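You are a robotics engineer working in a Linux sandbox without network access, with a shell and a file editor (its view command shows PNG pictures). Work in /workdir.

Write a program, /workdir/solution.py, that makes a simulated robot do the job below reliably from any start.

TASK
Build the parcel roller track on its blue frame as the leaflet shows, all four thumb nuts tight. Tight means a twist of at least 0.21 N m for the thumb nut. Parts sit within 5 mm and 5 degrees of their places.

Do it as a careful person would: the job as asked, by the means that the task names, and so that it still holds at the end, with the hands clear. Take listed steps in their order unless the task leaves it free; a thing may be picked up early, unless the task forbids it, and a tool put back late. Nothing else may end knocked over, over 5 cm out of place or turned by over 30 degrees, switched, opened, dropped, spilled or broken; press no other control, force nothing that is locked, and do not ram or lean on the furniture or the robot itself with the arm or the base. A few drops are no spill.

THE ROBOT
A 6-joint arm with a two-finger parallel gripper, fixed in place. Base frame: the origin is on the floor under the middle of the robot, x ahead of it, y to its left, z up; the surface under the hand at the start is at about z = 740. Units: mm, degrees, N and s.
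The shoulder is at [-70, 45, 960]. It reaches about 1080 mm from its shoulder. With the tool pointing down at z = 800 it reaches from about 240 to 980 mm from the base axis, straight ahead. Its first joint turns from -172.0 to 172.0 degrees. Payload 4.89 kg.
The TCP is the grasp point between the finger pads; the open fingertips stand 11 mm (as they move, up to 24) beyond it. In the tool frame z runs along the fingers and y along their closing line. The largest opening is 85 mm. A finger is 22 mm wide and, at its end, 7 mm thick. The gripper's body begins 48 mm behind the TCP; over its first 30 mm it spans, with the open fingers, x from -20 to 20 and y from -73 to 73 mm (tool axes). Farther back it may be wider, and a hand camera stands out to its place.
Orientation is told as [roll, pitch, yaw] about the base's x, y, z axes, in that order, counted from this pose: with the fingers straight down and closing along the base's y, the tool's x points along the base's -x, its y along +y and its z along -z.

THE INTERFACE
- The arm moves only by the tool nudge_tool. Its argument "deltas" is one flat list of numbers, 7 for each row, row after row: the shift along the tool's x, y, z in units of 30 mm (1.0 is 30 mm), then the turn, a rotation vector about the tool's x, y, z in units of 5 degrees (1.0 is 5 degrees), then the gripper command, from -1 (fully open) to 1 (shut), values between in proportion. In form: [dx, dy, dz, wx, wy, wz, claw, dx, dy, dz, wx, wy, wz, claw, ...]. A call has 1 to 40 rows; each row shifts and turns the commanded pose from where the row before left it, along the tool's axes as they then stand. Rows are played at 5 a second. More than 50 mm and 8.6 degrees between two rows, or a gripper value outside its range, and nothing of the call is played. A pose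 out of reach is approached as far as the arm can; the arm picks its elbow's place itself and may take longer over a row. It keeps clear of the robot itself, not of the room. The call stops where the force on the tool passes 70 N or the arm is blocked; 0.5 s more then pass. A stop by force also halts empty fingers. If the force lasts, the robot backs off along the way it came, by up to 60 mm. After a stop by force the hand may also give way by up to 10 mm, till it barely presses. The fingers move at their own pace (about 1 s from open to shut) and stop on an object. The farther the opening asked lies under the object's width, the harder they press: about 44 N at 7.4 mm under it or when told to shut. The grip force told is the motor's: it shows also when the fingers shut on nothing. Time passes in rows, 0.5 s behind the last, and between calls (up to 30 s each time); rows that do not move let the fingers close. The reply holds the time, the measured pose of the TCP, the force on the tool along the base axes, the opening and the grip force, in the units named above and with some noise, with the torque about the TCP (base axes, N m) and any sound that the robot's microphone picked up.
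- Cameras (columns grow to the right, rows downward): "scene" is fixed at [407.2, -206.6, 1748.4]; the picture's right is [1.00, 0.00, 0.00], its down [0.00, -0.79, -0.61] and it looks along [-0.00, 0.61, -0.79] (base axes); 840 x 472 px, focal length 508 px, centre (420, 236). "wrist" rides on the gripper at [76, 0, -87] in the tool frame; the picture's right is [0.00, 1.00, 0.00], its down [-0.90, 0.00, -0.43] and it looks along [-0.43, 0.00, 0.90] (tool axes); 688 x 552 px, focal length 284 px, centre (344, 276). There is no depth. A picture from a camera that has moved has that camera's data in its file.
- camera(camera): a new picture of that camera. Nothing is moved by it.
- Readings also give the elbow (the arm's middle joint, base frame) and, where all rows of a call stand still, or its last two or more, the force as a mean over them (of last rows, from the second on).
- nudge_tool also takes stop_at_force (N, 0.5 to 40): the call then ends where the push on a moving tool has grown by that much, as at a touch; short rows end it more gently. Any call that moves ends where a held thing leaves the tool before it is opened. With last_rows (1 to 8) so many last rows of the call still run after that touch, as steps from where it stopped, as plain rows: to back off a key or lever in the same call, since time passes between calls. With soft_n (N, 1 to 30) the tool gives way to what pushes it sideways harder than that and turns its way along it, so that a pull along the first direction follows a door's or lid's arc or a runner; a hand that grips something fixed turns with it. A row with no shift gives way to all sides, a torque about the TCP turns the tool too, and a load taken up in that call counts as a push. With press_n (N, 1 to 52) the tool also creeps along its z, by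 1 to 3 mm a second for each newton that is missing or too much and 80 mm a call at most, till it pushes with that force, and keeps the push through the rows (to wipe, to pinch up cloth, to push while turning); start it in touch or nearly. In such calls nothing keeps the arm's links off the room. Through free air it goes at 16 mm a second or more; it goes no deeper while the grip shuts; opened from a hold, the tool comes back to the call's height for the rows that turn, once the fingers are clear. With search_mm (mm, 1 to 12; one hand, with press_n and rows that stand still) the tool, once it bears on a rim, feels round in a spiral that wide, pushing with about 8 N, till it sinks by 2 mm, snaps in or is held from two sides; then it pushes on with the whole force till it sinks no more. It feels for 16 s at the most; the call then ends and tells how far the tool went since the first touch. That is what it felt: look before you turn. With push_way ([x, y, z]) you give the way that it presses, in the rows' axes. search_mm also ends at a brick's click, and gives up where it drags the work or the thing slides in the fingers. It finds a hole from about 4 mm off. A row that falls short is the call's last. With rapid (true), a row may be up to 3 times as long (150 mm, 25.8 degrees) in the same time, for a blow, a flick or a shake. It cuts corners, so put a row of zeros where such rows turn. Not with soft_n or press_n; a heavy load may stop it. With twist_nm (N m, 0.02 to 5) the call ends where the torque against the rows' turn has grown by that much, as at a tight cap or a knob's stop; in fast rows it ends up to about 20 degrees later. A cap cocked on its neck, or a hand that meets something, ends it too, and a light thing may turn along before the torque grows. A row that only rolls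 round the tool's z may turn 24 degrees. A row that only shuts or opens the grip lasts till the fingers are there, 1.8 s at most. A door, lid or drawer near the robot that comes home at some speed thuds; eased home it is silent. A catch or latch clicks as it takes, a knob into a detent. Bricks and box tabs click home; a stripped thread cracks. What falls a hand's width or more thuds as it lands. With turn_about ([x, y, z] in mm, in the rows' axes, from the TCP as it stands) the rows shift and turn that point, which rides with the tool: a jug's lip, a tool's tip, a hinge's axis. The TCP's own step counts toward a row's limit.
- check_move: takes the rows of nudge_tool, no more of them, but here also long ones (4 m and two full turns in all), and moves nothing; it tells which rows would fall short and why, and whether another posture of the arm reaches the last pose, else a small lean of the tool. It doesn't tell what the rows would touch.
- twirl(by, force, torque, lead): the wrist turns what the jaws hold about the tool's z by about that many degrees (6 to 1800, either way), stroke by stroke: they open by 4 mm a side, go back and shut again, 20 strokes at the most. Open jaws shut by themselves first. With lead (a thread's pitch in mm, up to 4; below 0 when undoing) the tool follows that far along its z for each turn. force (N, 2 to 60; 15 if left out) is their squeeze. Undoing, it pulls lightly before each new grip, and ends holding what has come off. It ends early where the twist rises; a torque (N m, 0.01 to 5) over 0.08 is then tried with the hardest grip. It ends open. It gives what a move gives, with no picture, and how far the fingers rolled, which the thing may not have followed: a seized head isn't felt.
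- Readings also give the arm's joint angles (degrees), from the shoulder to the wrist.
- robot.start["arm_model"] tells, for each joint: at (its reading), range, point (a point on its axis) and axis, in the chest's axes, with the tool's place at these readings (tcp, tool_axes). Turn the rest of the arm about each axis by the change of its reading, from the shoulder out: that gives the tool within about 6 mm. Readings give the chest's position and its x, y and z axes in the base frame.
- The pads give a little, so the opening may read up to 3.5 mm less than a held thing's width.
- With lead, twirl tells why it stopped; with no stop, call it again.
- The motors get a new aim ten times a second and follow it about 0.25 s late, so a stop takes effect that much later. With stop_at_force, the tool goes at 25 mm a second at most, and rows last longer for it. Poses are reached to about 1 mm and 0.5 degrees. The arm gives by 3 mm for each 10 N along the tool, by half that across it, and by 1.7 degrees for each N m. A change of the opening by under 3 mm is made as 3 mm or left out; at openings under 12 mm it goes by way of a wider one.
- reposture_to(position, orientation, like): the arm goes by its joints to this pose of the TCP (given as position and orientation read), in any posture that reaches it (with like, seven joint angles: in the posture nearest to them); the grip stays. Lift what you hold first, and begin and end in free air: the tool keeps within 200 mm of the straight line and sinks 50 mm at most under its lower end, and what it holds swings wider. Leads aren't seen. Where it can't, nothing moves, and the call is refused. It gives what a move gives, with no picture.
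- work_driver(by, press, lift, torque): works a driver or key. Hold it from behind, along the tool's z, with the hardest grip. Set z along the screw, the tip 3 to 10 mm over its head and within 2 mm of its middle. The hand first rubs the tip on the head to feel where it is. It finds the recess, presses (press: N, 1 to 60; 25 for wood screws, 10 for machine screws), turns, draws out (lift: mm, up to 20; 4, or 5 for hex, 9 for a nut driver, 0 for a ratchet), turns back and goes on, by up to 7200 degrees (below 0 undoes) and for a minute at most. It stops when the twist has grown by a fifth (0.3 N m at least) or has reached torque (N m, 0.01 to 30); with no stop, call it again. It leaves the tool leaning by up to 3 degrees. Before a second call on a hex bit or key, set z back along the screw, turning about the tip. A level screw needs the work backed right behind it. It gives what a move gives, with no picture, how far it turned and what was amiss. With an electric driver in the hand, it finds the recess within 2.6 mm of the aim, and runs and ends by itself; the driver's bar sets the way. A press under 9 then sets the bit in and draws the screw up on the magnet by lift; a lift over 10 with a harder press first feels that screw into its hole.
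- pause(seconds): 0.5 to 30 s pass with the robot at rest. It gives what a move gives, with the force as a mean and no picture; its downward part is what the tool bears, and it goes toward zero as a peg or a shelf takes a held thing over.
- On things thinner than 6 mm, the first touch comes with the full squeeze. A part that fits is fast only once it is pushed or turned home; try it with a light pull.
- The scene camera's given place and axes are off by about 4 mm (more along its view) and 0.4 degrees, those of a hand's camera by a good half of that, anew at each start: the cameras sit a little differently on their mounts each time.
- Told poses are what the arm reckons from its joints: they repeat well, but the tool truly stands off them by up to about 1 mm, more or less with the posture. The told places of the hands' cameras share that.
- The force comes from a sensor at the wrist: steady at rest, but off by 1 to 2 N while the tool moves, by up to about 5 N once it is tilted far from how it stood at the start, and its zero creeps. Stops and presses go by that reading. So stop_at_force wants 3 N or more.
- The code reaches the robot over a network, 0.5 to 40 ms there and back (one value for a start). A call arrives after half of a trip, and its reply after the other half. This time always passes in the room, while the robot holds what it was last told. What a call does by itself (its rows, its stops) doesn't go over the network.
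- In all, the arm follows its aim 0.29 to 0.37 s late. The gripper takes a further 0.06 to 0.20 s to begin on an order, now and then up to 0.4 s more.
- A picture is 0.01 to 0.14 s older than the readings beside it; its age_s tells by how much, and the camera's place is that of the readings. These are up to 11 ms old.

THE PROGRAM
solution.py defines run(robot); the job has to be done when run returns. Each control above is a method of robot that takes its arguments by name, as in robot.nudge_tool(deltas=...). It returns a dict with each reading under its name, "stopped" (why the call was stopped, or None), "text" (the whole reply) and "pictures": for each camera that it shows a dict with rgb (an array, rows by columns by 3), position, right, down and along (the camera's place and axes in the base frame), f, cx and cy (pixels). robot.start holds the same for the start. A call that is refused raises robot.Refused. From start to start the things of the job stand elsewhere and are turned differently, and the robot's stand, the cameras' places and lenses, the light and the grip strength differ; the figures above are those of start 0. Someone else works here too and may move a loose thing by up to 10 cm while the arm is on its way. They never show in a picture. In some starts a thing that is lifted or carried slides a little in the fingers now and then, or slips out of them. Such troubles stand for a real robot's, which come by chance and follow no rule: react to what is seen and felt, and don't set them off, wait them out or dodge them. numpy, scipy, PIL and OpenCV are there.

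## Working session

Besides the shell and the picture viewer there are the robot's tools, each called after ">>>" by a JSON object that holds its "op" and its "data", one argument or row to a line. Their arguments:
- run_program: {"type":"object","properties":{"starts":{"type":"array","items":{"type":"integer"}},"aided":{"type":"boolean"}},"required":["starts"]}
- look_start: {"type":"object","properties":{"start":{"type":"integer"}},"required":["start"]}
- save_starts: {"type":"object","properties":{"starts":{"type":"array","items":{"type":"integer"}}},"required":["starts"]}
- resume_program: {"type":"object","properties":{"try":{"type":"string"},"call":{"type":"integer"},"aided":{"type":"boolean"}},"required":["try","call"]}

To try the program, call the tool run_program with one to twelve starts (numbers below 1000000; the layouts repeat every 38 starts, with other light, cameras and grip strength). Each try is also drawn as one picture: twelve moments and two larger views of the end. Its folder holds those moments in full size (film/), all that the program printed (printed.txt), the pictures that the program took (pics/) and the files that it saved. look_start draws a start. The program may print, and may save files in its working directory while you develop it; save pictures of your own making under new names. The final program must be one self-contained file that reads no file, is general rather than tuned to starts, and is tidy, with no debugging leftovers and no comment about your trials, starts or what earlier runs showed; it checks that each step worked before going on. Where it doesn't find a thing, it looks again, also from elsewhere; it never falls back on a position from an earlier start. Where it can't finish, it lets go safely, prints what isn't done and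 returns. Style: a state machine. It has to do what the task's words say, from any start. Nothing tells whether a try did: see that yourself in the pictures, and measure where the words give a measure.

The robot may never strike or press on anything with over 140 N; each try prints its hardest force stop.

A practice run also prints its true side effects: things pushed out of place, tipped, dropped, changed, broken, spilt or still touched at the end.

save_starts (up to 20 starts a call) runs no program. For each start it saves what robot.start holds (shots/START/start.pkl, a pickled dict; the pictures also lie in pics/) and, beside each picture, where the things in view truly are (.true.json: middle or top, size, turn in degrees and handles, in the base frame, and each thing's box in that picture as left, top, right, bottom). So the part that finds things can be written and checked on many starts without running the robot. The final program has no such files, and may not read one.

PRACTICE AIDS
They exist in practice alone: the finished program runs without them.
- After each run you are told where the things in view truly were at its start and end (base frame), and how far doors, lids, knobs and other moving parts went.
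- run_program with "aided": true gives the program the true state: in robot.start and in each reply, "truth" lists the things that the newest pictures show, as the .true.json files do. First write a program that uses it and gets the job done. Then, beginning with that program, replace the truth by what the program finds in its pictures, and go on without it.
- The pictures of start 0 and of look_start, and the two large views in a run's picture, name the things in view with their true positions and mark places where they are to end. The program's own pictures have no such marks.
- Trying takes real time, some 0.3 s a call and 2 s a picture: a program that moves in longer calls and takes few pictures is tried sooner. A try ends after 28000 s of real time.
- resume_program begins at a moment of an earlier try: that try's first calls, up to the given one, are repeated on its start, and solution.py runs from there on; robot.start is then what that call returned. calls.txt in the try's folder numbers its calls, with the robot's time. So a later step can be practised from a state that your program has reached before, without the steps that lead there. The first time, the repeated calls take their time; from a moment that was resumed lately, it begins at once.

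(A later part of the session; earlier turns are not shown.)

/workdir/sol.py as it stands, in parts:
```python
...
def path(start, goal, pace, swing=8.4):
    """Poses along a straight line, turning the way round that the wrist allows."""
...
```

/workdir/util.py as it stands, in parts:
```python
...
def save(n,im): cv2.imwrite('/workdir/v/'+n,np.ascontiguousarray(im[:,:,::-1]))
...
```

>>> {"op": "run_program", "data": {
  "starts": [295,296,297,298,299,300,301,302,303,304],
  "aided": false
}}

```text
start 295: the program ran to its end; ended at 1168 s after 350 calls; force stops 0; side effects: none; picture: runs/063_start295/film.png
truly, at the start (base frame, mm): steel roller middle [789.0, 473.0, 757.0], turned -89.0 degrees; steel roller middle [468.0, 482.0, 763.0], turned 1.0 degrees; steel roller middle [564.0, 484.0, 763.0], turned 1.0 degrees; brake roller middle [660.0, 485.0, 763.0], turned 1.0 degrees; steel roller middle [516.0, 483.0, 763.0], turned 1.0 degrees; steel roller middle [612.0, 485.0, 763.0], turned 1.0 degrees; brake roller middle [421.0, 482.0, 763.0], turned 1.0 degrees; guide bar middle [558.0, -118.0, 750.0], turned 4.0 degrees; guide bar middle [692.0, -193.0, 750.0], turned 1.0 degrees; end stop middle [564.0, -258.0, 790.0], turned -89.0 degrees; thumb nut middle [535.0, 30.0, 749.0], turned -104.0 degrees; thumb nut middle [451.0, -291.0, 749.0], turned -52.0 degrees; thumb nut middle [751.0, -354.0, 749.0], turned 153.0 degrees; thumb nut middle [473.0, -180.0, 749.0], turned -105.0 degrees; roller cradle middle [564.0, 484.0, 754.0], turned 1.0 degrees
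truly, at the end (base frame, mm): steel roller middle [590.0, 217.0, 775.0], turned -90.0 degrees; steel roller middle [590.0, 264.0, 775.0], turned -90.0 degrees; steel roller middle [589.0, 79.0, 775.0], turned -90.0 degrees; brake roller middle [590.0, -12.0, 775.0], turned -90.0 degrees; steel roller middle [591.0, 171.0, 775.0], turned -90.0 degrees; steel roller middle [590.0, 33.0, 775.0], turned -90.0 degrees; brake roller middle [590.0, 125.0, 775.0], turned -90.0 degrees; guide bar middle [502.0, 125.0, 795.0], turned 90.0 degrees; guide bar middle [678.0, 125.0, 795.0], turned 90.0 degrees; end stop middle [589.0, -49.0, 794.0], turned -90.0 degrees; thumb nut middle [502.0, 10.0, 814.0], turned -136.0 degrees; thumb nut middle [678.0, 10.0, 814.0], turned -2.0 degrees; thumb nut middle [502.0, 240.0, 814.0], turned -49.0 degrees; thumb nut middle [678.0, 240.0, 814.0], turned -140.0 degrees; leaflet middle [893.0, 78.0, 873.0], turned -82.0 degrees; roller cradle middle [564.0, 484.0, 754.0], turned 1.0 degrees
The track is built and its four thumb nuts are tight.

start 296: the program ran to its end; ended at 1173 s after 353 calls; force stops 0; side effects: none; picture: runs/063_start296/film.png
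truly, at the start (base frame, mm): steel roller middle [286.0, 852.0, 763.0], turned 46.0 degrees; steel roller middle [119.0, 681.0, 763.0], turned 46.0 degrees; steel roller middle [186.0, 749.0, 763.0], turned 46.0 degrees; brake roller middle [253.0, 817.0, 763.0], turned 46.0 degrees; steel roller middle [152.0, 715.0, 763.0], turned 46.0 degrees; steel roller middle [219.0, 783.0, 763.0], turned 46.0 degrees; brake roller middle [85.0, 647.0, 763.0], turned 46.0 degrees; guide bar middle [656.0, 342.0, 750.0], turned 46.0 degrees; guide bar middle [794.0, 376.0, 750.0], turned -133.0 degrees; end stop middle [734.0, 159.0, 790.0], turned -25.0 degrees; thumb nut middle [660.0, 459.0, 749.0], turned 44.0 degrees; thumb nut middle [350.0, 350.0, 749.0], turned -163.0 degrees; thumb nut middle [462.0, 465.0, 749.0], turned 146.0 degrees; thumb nut middle [560.0, 167.0, 749.0], turned -136.0 degrees; roller cradle middle [186.0, 749.0, 754.0], turned 46.0 degrees
truly, at the end (base frame, mm): steel roller middle [500.0, 405.0, 775.0], turned -45.0 degrees; steel roller middle [338.0, 568.0, 775.0], turned -45.0 degrees; steel roller middle [402.0, 503.0, 775.0], turned -45.0 degrees; brake roller middle [532.0, 373.0, 775.0], turned -45.0 degrees; steel roller middle [370.0, 536.0, 775.0], turned -45.0 degrees; steel roller middle [468.0, 438.0, 775.0], turned -45.0 degrees; brake roller middle [436.0, 471.0, 775.0], turned -45.0 degrees; guide bar middle [497.0, 532.0, 795.0], turned 135.0 degrees; guide bar middle [373.0, 407.0, 795.0], turned -45.0 degrees; end stop middle [557.0, 346.0, 794.0], turned -45.0 degrees; thumb nut middle [578.0, 451.0, 814.0], turned 44.0 degrees; thumb nut middle [454.0, 327.0, 814.0], turned 178.0 degrees; thumb nut middle [291.0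, 489.0, 814.0], turned -179.0 degrees; thumb nut middle [416.0, 614.0, 814.0], turned -178.0 degrees; leaflet middle [623.0, 710.0, 873.0], turned -40.0 degrees; roller cradle middle [186.0, 749.0, 754.0], turned 46.0 degrees
The track is built and its four thumb nuts are tight.

start 297: the program ran to its end; ended at 1216 s after 401 calls; force stops 0; side effects: none; picture: runs/063_start297/film.png
truly, at the start (base frame, mm): steel roller middle [699.0, 516.0, 763.0], turned 0.0 degrees; steel roller middle [460.0, 515.0, 763.0], turned 0.0 degrees; steel roller middle [556.0, 516.0, 763.0], turned 0.0 degrees; brake roller middle [797.0, 565.0, 754.0], turned -25.0 degrees; steel roller middle [508.0, 516.0, 763.0], turned 0.0 degrees; steel roller middle [603.0, 516.0, 763.0], turned 0.0 degrees; brake roller middle [412.0, 515.0, 763.0], turned 0.0 degrees; guide bar middle [601.0, -49.0, 750.0], turned -11.0 degrees; guide bar middle [631.0, -138.0, 750.0], turned -2.0 degrees; end stop middle [662.0, -218.0, 790.0], turned -91.0 degrees; thumb nut middle [465.0, 175.0, 749.0], turned 100.0 degrees; thumb nut middle [438.0, 85.0, 749.0], turned -15.0 degrees; thumb nut middle [637.0, 157.0, 749.0], turned -140.0 degrees; thumb nut middle [554.0, 140.0, 749.0], turned 43.0 degrees; slotted block middle [662.0, -218.0, 755.0], turned -91.0 degrees
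truly, at the end (base frame, mm): steel roller middle [590.0, 83.0, 775.0], turned -90.0 degrees; steel roller middle [590.0, 313.0, 775.0], turned -90.0 degrees; steel roller middle [590.0, 221.0, 775.0], turned -90.0 degrees; brake roller middle [589.0, 37.0, 775.0], turned -90.0 degrees; steel roller middle [590.0, 267.0, 775.0], turned -90.0 degrees; steel roller middle [590.0, 129.0, 775.0], turned -90.0 degrees; brake roller middle [590.0, 175.0, 775.0], turned -90.0 degrees; guide bar middle [502.0, 175.0, 795.0], turned 90.0 degrees; guide bar middle [679.0, 175.0, 795.0], turned 90.0 degrees; end stop middle [590.0, 1.0, 794.0], turned 90.0 degrees; thumb nut middle [502.0, 60.0, 814.0], turned 136.0 degrees; thumb nut middle [678.0, 60.0, 814.0], turned 3.0 degrees; thumb nut middle [502.0, 290.0, 814.0], turned 44.0 degrees; thumb nut middle [678.0, 290.0, 814.0], turned 45.0 degrees; leaflet middle [914.0, 198.0, 873.0], turned -91.0 degrees; roller cradle middle [556.0, 516.0, 754.0], turned 0.0 degrees
take: the fingers met something beside the guide bar
The track is built and its four thumb nuts are tight.

start 298: the program ran to its end; ended at 1226 s after 384 calls; force stops 0; side effects: none; picture: runs/063_start298/film.png
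truly, at the start (base frame, mm): steel roller middle [232.0, 803.0, 763.0], turned 40.0 degrees; steel roller middle [49.0, 648.0, 763.0], turned 40.0 degrees; steel roller middle [122.0, 710.0, 763.0], turned 40.0 degrees; brake roller middle [195.0, 772.0, 763.0], turned 40.0 degrees; steel roller middle [333.0, 500.0, 754.0], turned -138.0 degrees; steel roller middle [204.0, 414.0, 754.0], turned 53.0 degrees; brake roller middle [13.0, 618.0, 763.0], turned 40.0 degrees; guide bar middle [526.0, 283.0, 750.0], turned 48.0 degrees; guide bar middle [566.0, 242.0, 750.0], turned 41.0 degrees; end stop middle [743.0, 281.0, 790.0], turned -8.0 degrees; thumb nut middle [622.0, 103.0, 749.0], turned -167.0 degrees; thumb nut middle [705.0, 120.0, 749.0], turned 4.0 degrees; thumb nut middle [650.0, 45.0, 749.0], turned 34.0 degrees; thumb nut middle [355.0, 280.0, 749.0], turned -143.0 degrees; slotted block middle [743.0, 281.0, 755.0], turned -8.0 degrees
truly, at the end (base frame, mm): steel roller middle [298.0, 535.0, 775.0], turned -45.0 degrees; steel roller middle [267.0, 568.0, 775.0], turned -45.0 degrees; steel roller middle [430.0, 405.0, 775.0], turned -45.0 degrees; brake roller middle [364.0, 471.0, 775.0], turned -45.0 degrees; steel roller middle [397.0, 437.0, 775.0], turned 135.0 degrees; steel roller middle [332.0, 502.0, 775.0], turned 135.0 degrees; brake roller middle [462.0, 373.0, 775.0], turned -45.0 degrees; guide bar middle [302.0, 408.0, 795.0], turned 135.0 degrees; guide bar middle [427.0, 533.0, 795.0], turned 135.0 degrees; end stop middle [487.0, 347.0, 794.0], turned -45.0 degrees; thumb nut middle [345.0, 614.0, 814.0], turned -179.0 degrees; thumb nut middle [221.0, 489.0, 814.0], turned 176.0 degrees; thumb nut middle [508.0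, 451.0, 814.0], turned 89.0 degrees; thumb nut middle [383.0, 327.0, 814.0], turned -140.0 degrees; leaflet middle [652.0, 624.0, 873.0], turned -59.0 degrees; roller cradle middle [123.0, 710.0, 754.0], turned 40.0 degrees
lift: the arm stopped on its way: stopped in row 8: the held thing left the tool; the commanded pose is now the measured one
The track is built and its four thumb nuts are tight.

start 299: the program ran to its end; ended at 1320 s after 462 calls; force stops 0; side effects: none; picture: runs/063_start299/film.png
truly, at the start (base frame, mm): steel roller middle [640.0, 216.0, 754.0], turned -170.0 degrees; steel roller middle [470.0, 532.0, 763.0], turned 9.0 degrees; steel roller middle [565.0, 546.0, 763.0], turned 9.0 degrees; brake roller middle [867.0, 604.0, 754.0], turned 51.0 degrees; steel roller middle [518.0, 539.0, 763.0], turned 9.0 degrees; steel roller middle [612.0, 553.0, 763.0], turned 9.0 degrees; brake roller middle [423.0, 525.0, 763.0], turned 9.0 degrees; guide bar middle [666.0, -9.0, 750.0], turned -3.0 degrees; guide bar middle [622.0, -74.0, 750.0], turned 6.0 degrees; end stop middle [745.0, -149.0, 790.0], turned -90.0 degrees; thumb nut middle [579.0, -169.0, 749.0], turned -11.0 degrees; thumb nut middle [543.0, -245.0, 749.0], turned 41.0 degrees; thumb nut middle [530.0, 101.0, 749.0], turned -57.0 degrees; thumb nut middle [423.0, -130.0, 749.0], turned 67.0 degrees; slotted block middle [745.0, -149.0, 755.0], turned -90.0 degrees
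truly, at the end (base frame, mm): steel roller middle [590.0, 318.0, 775.0], turned -90.0 degrees; steel roller middle [590.0, 364.0, 775.0], turned -90.0 degrees; steel roller middle [590.0, 271.0, 775.0], turned -90.0 degrees; brake roller middle [590.0, 87.0, 775.0], turned 90.0 degrees; steel roller middle [591.0, 179.0, 775.0], turned -90.0 degrees; steel roller middle [591.0, 133.0, 775.0], turned -90.0 degrees; brake roller middle [590.0, 225.0, 775.0], turned -90.0 degrees; guide bar middle [678.0, 226.0, 795.0], turned 90.0 degrees; guide bar middle [502.0, 225.0, 795.0], turned 90.0 degrees; end stop middle [591.0, 51.0, 794.0], turned 90.0 degrees; thumb nut middle [678.0, 110.0, 814.0], turned 48.0 degrees; thumb nut middle [502.0, 340.0, 814.0], turned -135.0 degrees; thumb nut middle [502.0, 110.0, 814.0], turned -43.0 degrees; thumb nut middle [678.0, 340.0, 814.0], turned 90.0 degrees; leaflet middle [900.0, 251.0, 873.0], turned -80.0 degrees; roller cradle middle [566.0, 547.0, 754.0], turned 8.0 degrees
lift: the arm stopped on its way: stopped in row 8: the held thing left the tool; the commanded pose is now the measured one
lift: the arm stopped on its way: stopped in row 6: the held thing left the tool; the commanded pose is now the measured one
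carry: the arm stopped on its way: stopped in row 6: the held thing left the tool; the commanded pose is now the measured one
The track is built and its four thumb nuts are tight.

start 300: the program ran to its end; ended at 1178 s after 345 calls; force stops 0; side effects: none; picture: runs/063_start300/film.png
truly, at the start (base frame, mm): steel roller middle [866.0, 485.0, 757.0], turned 155.0 degrees; steel roller middle [442.0, 216.0, 754.0], turned -171.0 degrees; steel roller middle [686.0, 477.0, 763.0], turned -4.0 degrees; brake roller middle [782.0, 470.0, 763.0], turned -4.0 degrees; steel roller middle [639.0, 481.0, 763.0], turned -4.0 degrees; steel roller middle [734.0, 474.0, 763.0], turned -4.0 degrees; brake roller middle [543.0, 488.0, 763.0], turned -4.0 degrees; guide bar middle [560.0, -102.0, 750.0], turned -5.0 degrees; guide bar middle [554.0, -161.0, 750.0], turned 2.0 degrees; end stop middle [574.0, -240.0, 790.0], turned -110.0 degrees; thumb nut middle [409.0, -6.0, 749.0], turned -109.0 degrees; thumb nut middle [786.0, -355.0, 749.0], turned 123.0 degrees; thumb nut middle [573.0, -22.0, 749.0], turned 78.0 degrees; thumb nut middle [668.0, -329.0, 749.0], turned 141.0 degrees; slotted block middle [574.0, -240.0, 755.0], turned -110.0 degrees
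truly, at the end (base frame, mm): steel roller middle [591.0, 34.0, 775.0], turned 90.0 degrees; steel roller middle [590.0, 79.0, 775.0], turned -90.0 degrees; steel roller middle [590.0, 217.0, 775.0], turned -90.0 degrees; brake roller middle [590.0, 126.0, 775.0], turned -90.0 degrees; steel roller middle [591.0, 263.0, 775.0], turned -90.0 degrees; steel roller middle [591.0, 171.0, 775.0], turned -90.0 degrees; brake roller middle [590.0, -12.0, 775.0], turned -90.0 degrees; guide bar middle [678.0, 125.0, 795.0], turned 90.0 degrees; guide bar middle [502.0, 125.0, 795.0], turned 90.0 degrees; end stop middle [590.0, -49.0, 794.0], turned 90.0 degrees; thumb nut middle [502.0, 240.0, 814.0], turned 43.0 degrees; thumb nut middle [678.0, 240.0, 814.0], turned -90.0 degrees; thumb nut middle [502.0, 10.0, 814.0], turned 90.0 degrees; thumb nut middle [678.0, 10.0, 814.0], turned 180.0 degrees; leaflet middle [892.0, 131.0, 873.0], turned -88.0 degrees; roller cradle middle [686.0, 477.0, 754.0], turned -4.0 degrees
The track is built and its four thumb nuts are tight.

start 301: the program ran to its end; ended at 1139 s after 351 calls; force stops 0; side effects: none; picture: runs/063_start301/film.png
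truly, at the start (base frame, mm): steel roller middle [938.0, -257.0, 754.0], turned 176.0 degrees; steel roller middle [666.0, 2.0, 763.0], turned -47.0 degrees; steel roller middle [732.0, -68.0, 763.0], turned -47.0 degrees; brake roller middle [798.0, -138.0, 763.0], turned -47.0 degrees; steel roller middle [699.0, -33.0, 763.0], turned -47.0 degrees; steel roller middle [765.0, -103.0, 763.0], turned -47.0 degrees; brake roller middle [409.0, -218.0, 754.0], turned -61.0 degrees; guide bar middle [213.0, -714.0, 750.0], turned 144.0 degrees; guide bar middle [273.0, -550.0, 750.0], turned -46.0 degrees; end stop middle [282.0, -659.0, 790.0], turned -131.0 degrees; thumb nut middle [177.0, -550.0, 749.0], turned -5.0 degrees; thumb nut middle [281.0, -436.0, 749.0], turned -51.0 degrees; thumb nut middle [442.0, -314.0, 749.0], turned -83.0 degrees; thumb nut middle [178.0, -381.0, 749.0], turned 98.0 degrees; slotted block middle [282.0, -659.0, 755.0], turned -131.0 degrees
truly, at the end (base frame, mm): steel roller middle [440.0, -394.0, 775.0], turned -135.0 degrees; steel roller middle [604.0, -232.0, 775.0], turned -135.0 degrees; steel roller middle [538.0, -296.0, 775.0], turned -135.0 degrees; brake roller middle [506.0, -329.0, 775.0], turned -135.0 degrees; steel roller middle [571.0, -264.0, 775.0], turned -135.0 degrees; steel roller middle [473.0, -362.0, 775.0], turned -135.0 degrees; brake roller middle [408.0, -426.0, 775.0], turned -135.0 degrees; guide bar middle [443.0, -267.0, 795.0], turned -135.0 degrees; guide bar middle [568.0, -391.0, 795.0], turned 45.0 degrees; end stop middle [381.0, -452.0, 794.0], turned -135.0 degrees; thumb nut middle [486.0, -472.0, 814.0], turned 0.0 degrees; thumb nut middle [649.0, -310.0, 814.0], turned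 -92.0 degrees; thumb nut middle [362.0, -348.0, 814.0], turned -89.0 degrees; thumb nut middle [525.0, -185.0, 814.0], turned -180.0 degrees; leaflet middle [681.0, -583.0, 873.0], turned -120.0 degrees; roller cradle middle [732.0, -68.0, 754.0], turned -47.0 degrees
The track is built and its four thumb nuts are tight.

start 302: the program ran to its end; ended at 1181 s after 345 calls; force stops 0; side effects: none; picture: runs/063_start302/film.png
truly, at the start (base frame, mm): steel roller middle [396.0, 880.0, 754.0], turned 85.0 degrees; steel roller middle [110.0, 659.0, 763.0], turned 47.0 degrees; steel roller middle [175.0, 729.0, 763.0], turned 47.0 degrees; brake roller middle [241.0, 799.0, 763.0], turned 47.0 degrees; steel roller middle [143.0, 694.0, 763.0], turned 47.0 degrees; steel roller middle [298.0, 354.0, 754.0], turned -138.0 degrees; brake roller middle [397.0, 478.0, 754.0], turned 68.0 degrees; guide bar middle [600.0, 327.0, 750.0], turned 40.0 degrees; guide bar middle [657.0, 312.0, 750.0], turned 46.0 degrees; end stop middle [743.0, 268.0, 790.0], turned -52.0 degrees; thumb nut middle [890.0, 371.0, 749.0], turned -74.0 degrees; thumb nut middle [766.0, 102.0, 749.0], turned 57.0 degrees; thumb nut middle [525.0, 165.0, 749.0], turned -33.0 degrees; thumb nut middle [606.0, 120.0, 749.0], turned -83.0 degrees; roller cradle middle [175.0, 729.0, 754.0], turned 47.0 degrees
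truly, at the end (base frame, mm): steel roller middle [500.0, 406.0, 775.0], turned 135.0 degrees; steel roller middle [337.0, 568.0, 775.0], turned -45.0 degrees; steel roller middle [402.0, 502.0, 775.0], turned -45.0 degrees; brake roller middle [532.0, 373.0, 775.0], turned -45.0 degrees; steel roller middle [370.0, 535.0, 775.0], turned -45.0 degrees; steel roller middle [468.0, 438.0, 775.0], turned -45.0 degrees; brake roller middle [435.0, 470.0, 775.0], turned -45.0 degrees; guide bar middle [373.0, 408.0, 795.0], turned 135.0 degrees; guide bar middle [498.0, 533.0, 795.0], turned 135.0 degrees; end stop middle [557.0, 346.0, 794.0], turned -45.0 degrees; thumb nut middle [454.0, 327.0, 814.0], turned -105.0 degrees; thumb nut middle [416.0, 614.0, 814.0], turned -135.0 degrees; thumb nut middle [578.0, 451.0, 814.0], turned 0.0 degrees; thumb nut middle [291.0, 489.0, 814.0], turned 88.0 degrees; leaflet middle [663.0, 699.0, 873.0], turned -39.0 degrees; slotted block middle [743.0, 268.0, 755.0], turned -52.0 degrees
The track is built and its four thumb nuts are tight.

start 303: the program ran to its end; ended at 1139 s after 351 calls; force stops 0; side effects: none; picture: runs/063_start303/film.png
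truly, at the start (base frame, mm): steel roller middle [885.0, 573.0, 754.0], turned -108.0 degrees; steel roller middle [508.0, 589.0, 763.0], turned 1.0 degrees; steel roller middle [815.0, 336.0, 754.0], turned -2.0 degrees; brake roller middle [699.0, 593.0, 763.0], turned 1.0 degrees; steel roller middle [556.0, 590.0, 763.0], turned 1.0 degrees; steel roller middle [651.0, 592.0, 763.0], turned 1.0 degrees; brake roller middle [460.0, 588.0, 763.0], turned 1.0 degrees; guide bar middle [644.0, -21.0, 750.0], turned 179.0 degrees; guide bar middle [615.0, -68.0, 750.0], turned 1.0 degrees; end stop middle [688.0, -136.0, 790.0], turned -94.0 degrees; thumb nut middle [539.0, -253.0, 749.0], turned -47.0 degrees; thumb nut middle [633.0, 168.0, 749.0], turned 31.0 degrees; thumb nut middle [598.0, -238.0, 749.0], turned 97.0 degrees; thumb nut middle [477.0, -120.0, 749.0], turned -172.0 degrees; slotted block middle [688.0, -136.0, 755.0], turned -94.0 degrees
truly, at the end (base frame, mm): steel roller middle [641.0, 133.0, 775.0], turned -90.0 degrees; steel roller middle [641.0, 364.0, 775.0], turned -90.0 degrees; steel roller middle [641.0, 179.0, 775.0], turned -90.0 degrees; brake roller middle [640.0, 88.0, 775.0], turned -90.0 degrees; steel roller middle [640.0, 317.0, 775.0], turned -90.0 degrees; steel roller middle [640.0, 271.0, 775.0], turned -90.0 degrees; brake roller middle [640.0, 225.0, 775.0], turned -90.0 degrees; guide bar middle [728.0, 225.0, 795.0], turned -90.0 degrees; guide bar middle [552.0, 225.0, 795.0], turned 90.0 degrees; end stop middle [641.0, 50.0, 794.0], turned 90.0 degrees; thumb nut middle [728.0, 110.0, 814.0], turned 92.0 degrees; thumb nut middle [552.0, 110.0, 814.0], turned 48.0 degrees; thumb nut middle [728.0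, 340.0, 814.0], turned 132.0 degrees; thumb nut middle [552.0, 340.0, 814.0], turned 0.0 degrees; leaflet middle [958.0, 243.0, 873.0], turned -94.0 degrees; slotted block middle [688.0, -136.0, 755.0], turned -94.0 degrees
The track is built and its four thumb nuts are tight.

start 304: the program ran to its end; ended at 1246 s after 410 calls; force stops 0; side effects: none; picture: runs/063_start304/film.png
truly, at the start (base frame, mm): steel roller middle [241.0, 912.0, 754.0], turned -146.0 degrees; steel roller middle [34.0, 635.0, 763.0], turned 56.0 degrees; steel roller middle [260.0, 378.0, 754.0], turned -136.0 degrees; brake roller middle [141.0, 793.0, 763.0], turned 56.0 degrees; steel roller middle [61.0, 674.0, 763.0], turned 56.0 degrees; steel roller middle [114.0, 754.0, 763.0], turned 56.0 degrees; brake roller middle [7.0, 595.0, 763.0], turned 56.0 degrees; guide bar middle [495.0, 315.0, 750.0], turned 48.0 degrees; guide bar middle [516.0, 257.0, 750.0], turned 48.0 degrees; end stop middle [699.0, 293.0, 790.0], turned -62.0 degrees; thumb nut middle [381.0, 365.0, 749.0], turned 93.0 degrees; thumb nut middle [784.0, 240.0, 749.0], turned -128.0 degrees; thumb nut middle [425.0, 414.0, 749.0], turned 143.0 degrees; thumb nut middle [546.0, 117.0, 749.0], turned -139.0 degrees; roller cradle middle [87.0, 714.0, 754.0], turned 56.0 degrees
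truly, at the end (base frame, mm): steel roller middle [429.0, 405.0, 775.0], turned 135.0 degrees; steel roller middle [267.0, 568.0, 775.0], turned -45.0 degrees; steel roller middle [299.0, 535.0, 775.0], turned -45.0 degrees; brake roller middle [461.0, 373.0, 775.0], turned -45.0 degrees; steel roller middle [332.0, 503.0, 775.0], turned -45.0 degrees; steel roller middle [396.0, 438.0, 775.0], turned -45.0 degrees; brake roller middle [365.0, 470.0, 775.0], turned -45.0 degrees; guide bar middle [302.0, 407.0, 795.0], turned 135.0 degrees; guide bar middle [426.0, 532.0, 795.0], turned 135.0 degrees; end stop middle [488.0, 346.0, 794.0], turned -45.0 degrees; thumb nut middle [383.0, 327.0, 814.0], turned 90.0 degrees; thumb nut middle [508.0, 451.0, 814.0], turned -91.0 degrees; thumb nut middle [221.0, 489.0, 814.0], turned 179.0 degrees; thumb nut middle [345.0, 614.0, 814.0], turned -179.0 degrees; leaflet middle [611.0, 677.0, 873.0], turned -40.0 degrees; slotted block middle [699.0, 293.0, 755.0], turned -62.0 degrees
approach: the thumb nut isn't where it was
The track is built and its four thumb nuts are tight.
```

View /workdir/runs/063_start299/film.png

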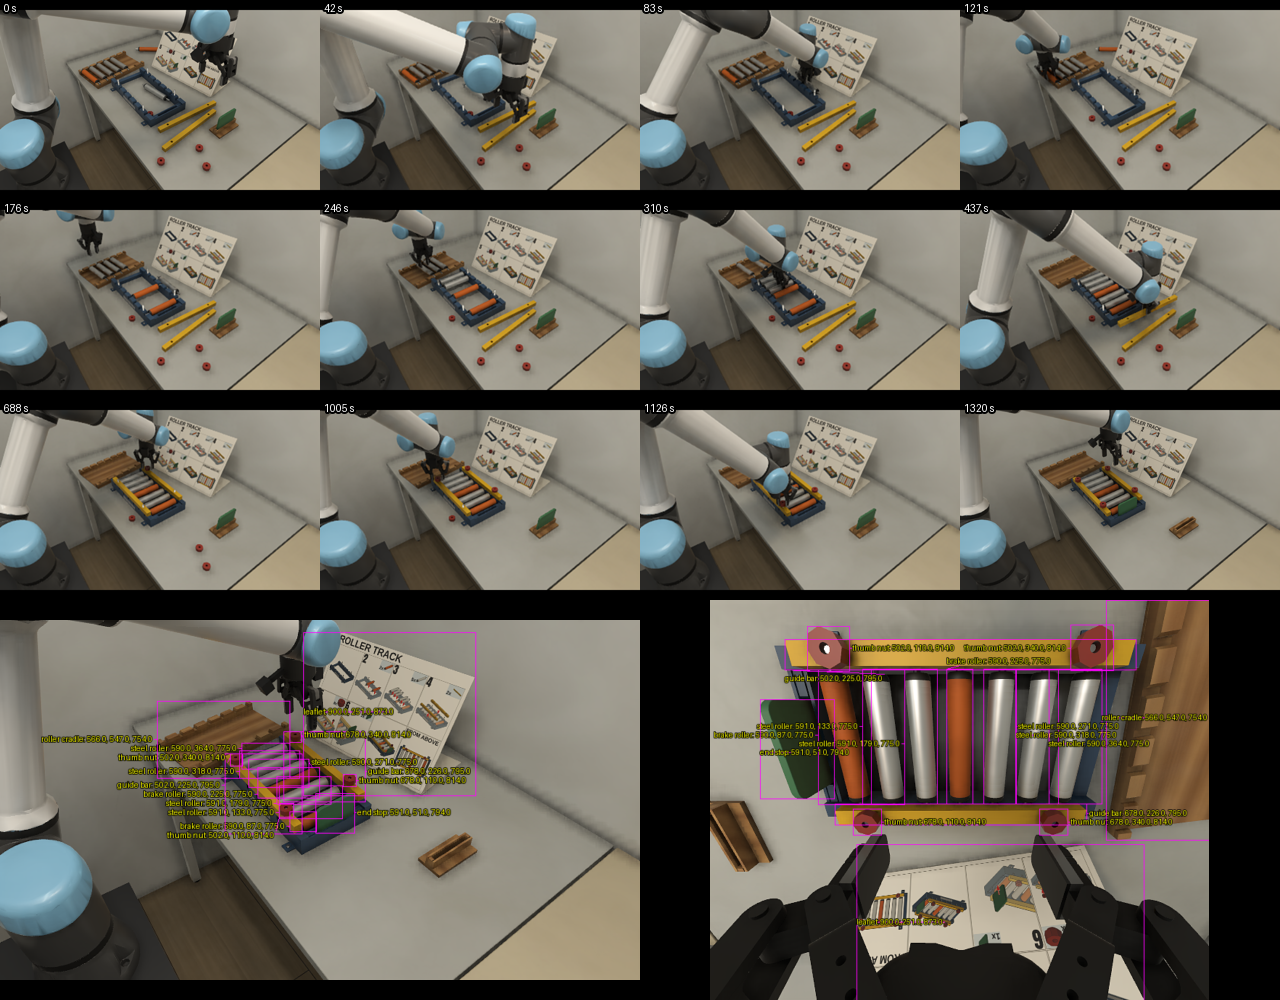

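```bash
cd /workdir; cp solution.py keep/sol_063.py; ls runs/063_start297 runs/063_start297/film; grep -c "" runs/063_start297/calls.txt; sed -n 1,5p runs/063_start297/calls.txt | cut -c1-200; grep -h twirl runs/063_start297/calls.txt | cut -c1-260 | head -5
```

```text
runs/063_start297:
calls.txt
film
film.png
pics
printed.txt
solution.py

runs/063_start297/film:
00_0s.png
01_41s.png
02_80s.png
03_116s.png
04_147s.png
05_209s.png
06_262s.png
07_363s.png
08_450s.png
09_814s.png
10_1011s.png
11_1216s.png
401
1 3.4 s nudge_tool
2 3.5 s camera
3 3.5 s camera
4 6.3 s nudge_tool
5 6.3 s camera
300 516.2 s twirl
301 579.2 s twirl
302 613.9 s twirl
325 709.3 s twirl
326 772.0 s twirl
```

```bash
cd /workdir; awk '{print}' runs/063_start297/calls.txt | sed -n '175,262p' | awk '{printf "%s:%s:%s ",$1,$2,substr($4,1,3)}'; echo; ls runs/063_start297/pics | grep png | sed -n '60,100p' | tr '\n' ' '
```

```text
175:269.9:cam 176:274.0:nud 177:274.0:cam 178:275.8:nud 179:275.8:cam 180:277.1:nud 181:279.1:nud 182:280.1:nud 183:281.7:nud 184:281.7:cam 185:285.8:nud 186:285.8:cam 187:288.3:nud 188:288.3:cam 189:289.5:nud 190:292.1:nud 191:293.1:nud 192:294.3:nud 193:296.6:nud 194:297.6:nud 195:297.6:cam 196:302.1:nud 197:302.1:cam 198:303.8:nud 199:303.8:cam 200:305.1:nud 201:307.1:nud 202:308.3:nud 203:309.9:nud 204:309.9:cam 205:312.1:nud 206:312.1:cam 207:314.5:nud 208:314.5:cam 209:315.7:nud 210:318.2:nud 211:319.4:nud 212:321.6:nud 213:321.6:cam 214:324.9:nud 215:324.9:cam 216:328.8:nud 217:328.8:cam 218:332.6:nud 219:332.6:cam 220:336.5:nud 221:336.5:cam 222:339.3:nud 223:339.3:cam 224:341.2:nud 225:341.2:cam 226:343.2:nud 227:343.2:cam 228:345.7:nud 229:345.7:cam 230:348.6:nud 231:348.6:cam 232:350.8:nud 233:350.8:cam 234:360.7:nud 235:360.7:cam 236:363.0:nud 237:363.0:cam 238:364.2:nud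 239:366.8:nud 240:367.8:nud 241:369.0:nud 242:371.2:nud 243:372.2:nud 244:372.2:cam 245:376.1:nud 246:376.1:cam 247:377.4:nud 248:377.4:cam 249:378.7:nud 250:380.1:nud 251:381.5:nud 252:381.5:cam 253:382.8:nud 254:382.8:cam 255:384.1:nud 256:387.3:nud 257:389.3:nud 258:390.9:nud 259:390.9:cam 260:395.6:nud 261:395.6:cam 262:398.2:nud 
214_wrist.png 216_wrist.png 218_wrist.png 226_wrist.png 228_wrist.png 230_wrist.png 236_wrist.png 238_wrist.png 240_wrist.png 245_wrist.png 248_wrist.png 250_wrist.png 252_wrist.png 254_wrist.png 256_wrist.png 258_wrist.png 261_wrist.png 263_wrist.png 265_wrist.png 267_wrist.png 269_wrist.png 272_wrist.png 279_wrist.png 281_wrist.png 283_wrist.png 287_wrist.png 290_wrist.png 295_wrist.png 297_wrist.png 299_wrist.png 307_wrist.png 309_wrist.png 311_wrist.png 316_wrist.png 319_wrist.png 321_wrist.png 328_wrist.png 330_wrist.png 332_wrist.png 346_wrist.png 348_wrist.png 
```

View /workdir/runs/063_start297/film.png

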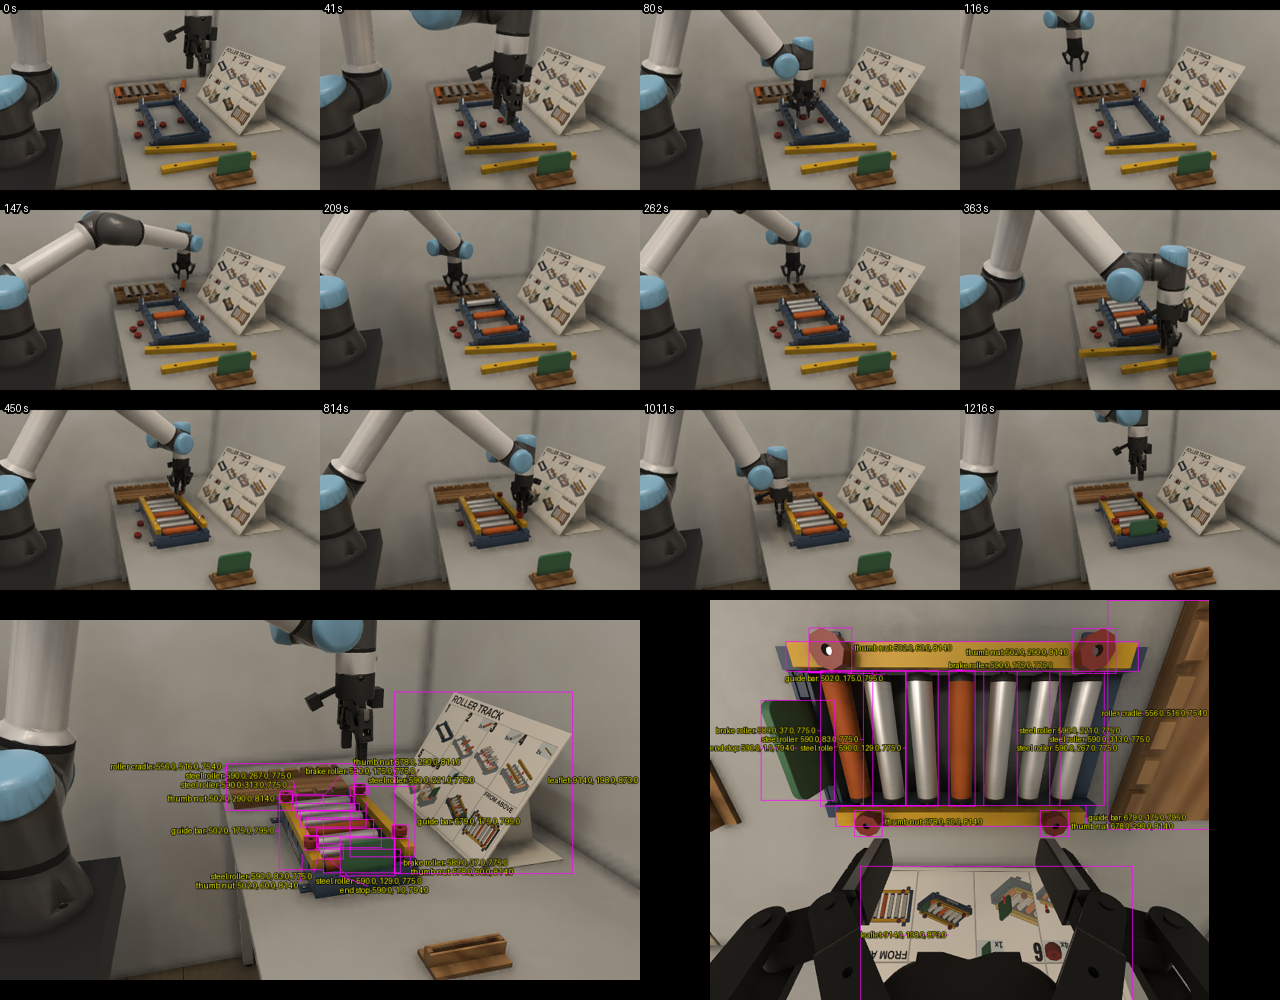

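```bash
cd /workdir; ls runs/063_start297/pics | grep png | sed -n '50,72p' | tr '\n' ' '; python3 - <<'E'
from PIL import Image, ImageDraw
import glob,os
fs=sorted(glob.glob('runs/063_start297/pics/*wrist.png'))
pick=[f for f in fs if 205<=int(os.path.basename(f)[:3])<=245]
W=Image.new('RGB',(400*4,321*3))
for i,f in enumerate(pick[:12]):
    im=Image.open(f).convert('RGB').resize((400,321)); ImageDraw.Draw(im).text((5,5),os.path.basename(f),fill='red'); W.paste(im,(400*(i%4),321*(i//4)))
W.save('v/c.png')
E
```

```text
174_wrist.png 182_wrist.png 184_wrist.png 187_wrist.png 192_wrist.png 194_wrist.png 196_wrist.png 204_wrist.png 206_wrist.png 209_wrist.png 214_wrist.png 216_wrist.png 218_wrist.png 226_wrist.png 228_wrist.png 230_wrist.png 236_wrist.png 238_wrist.png 240_wrist.png 245_wrist.png 248_wrist.png 250_wrist.png 252_wrist.png 
```

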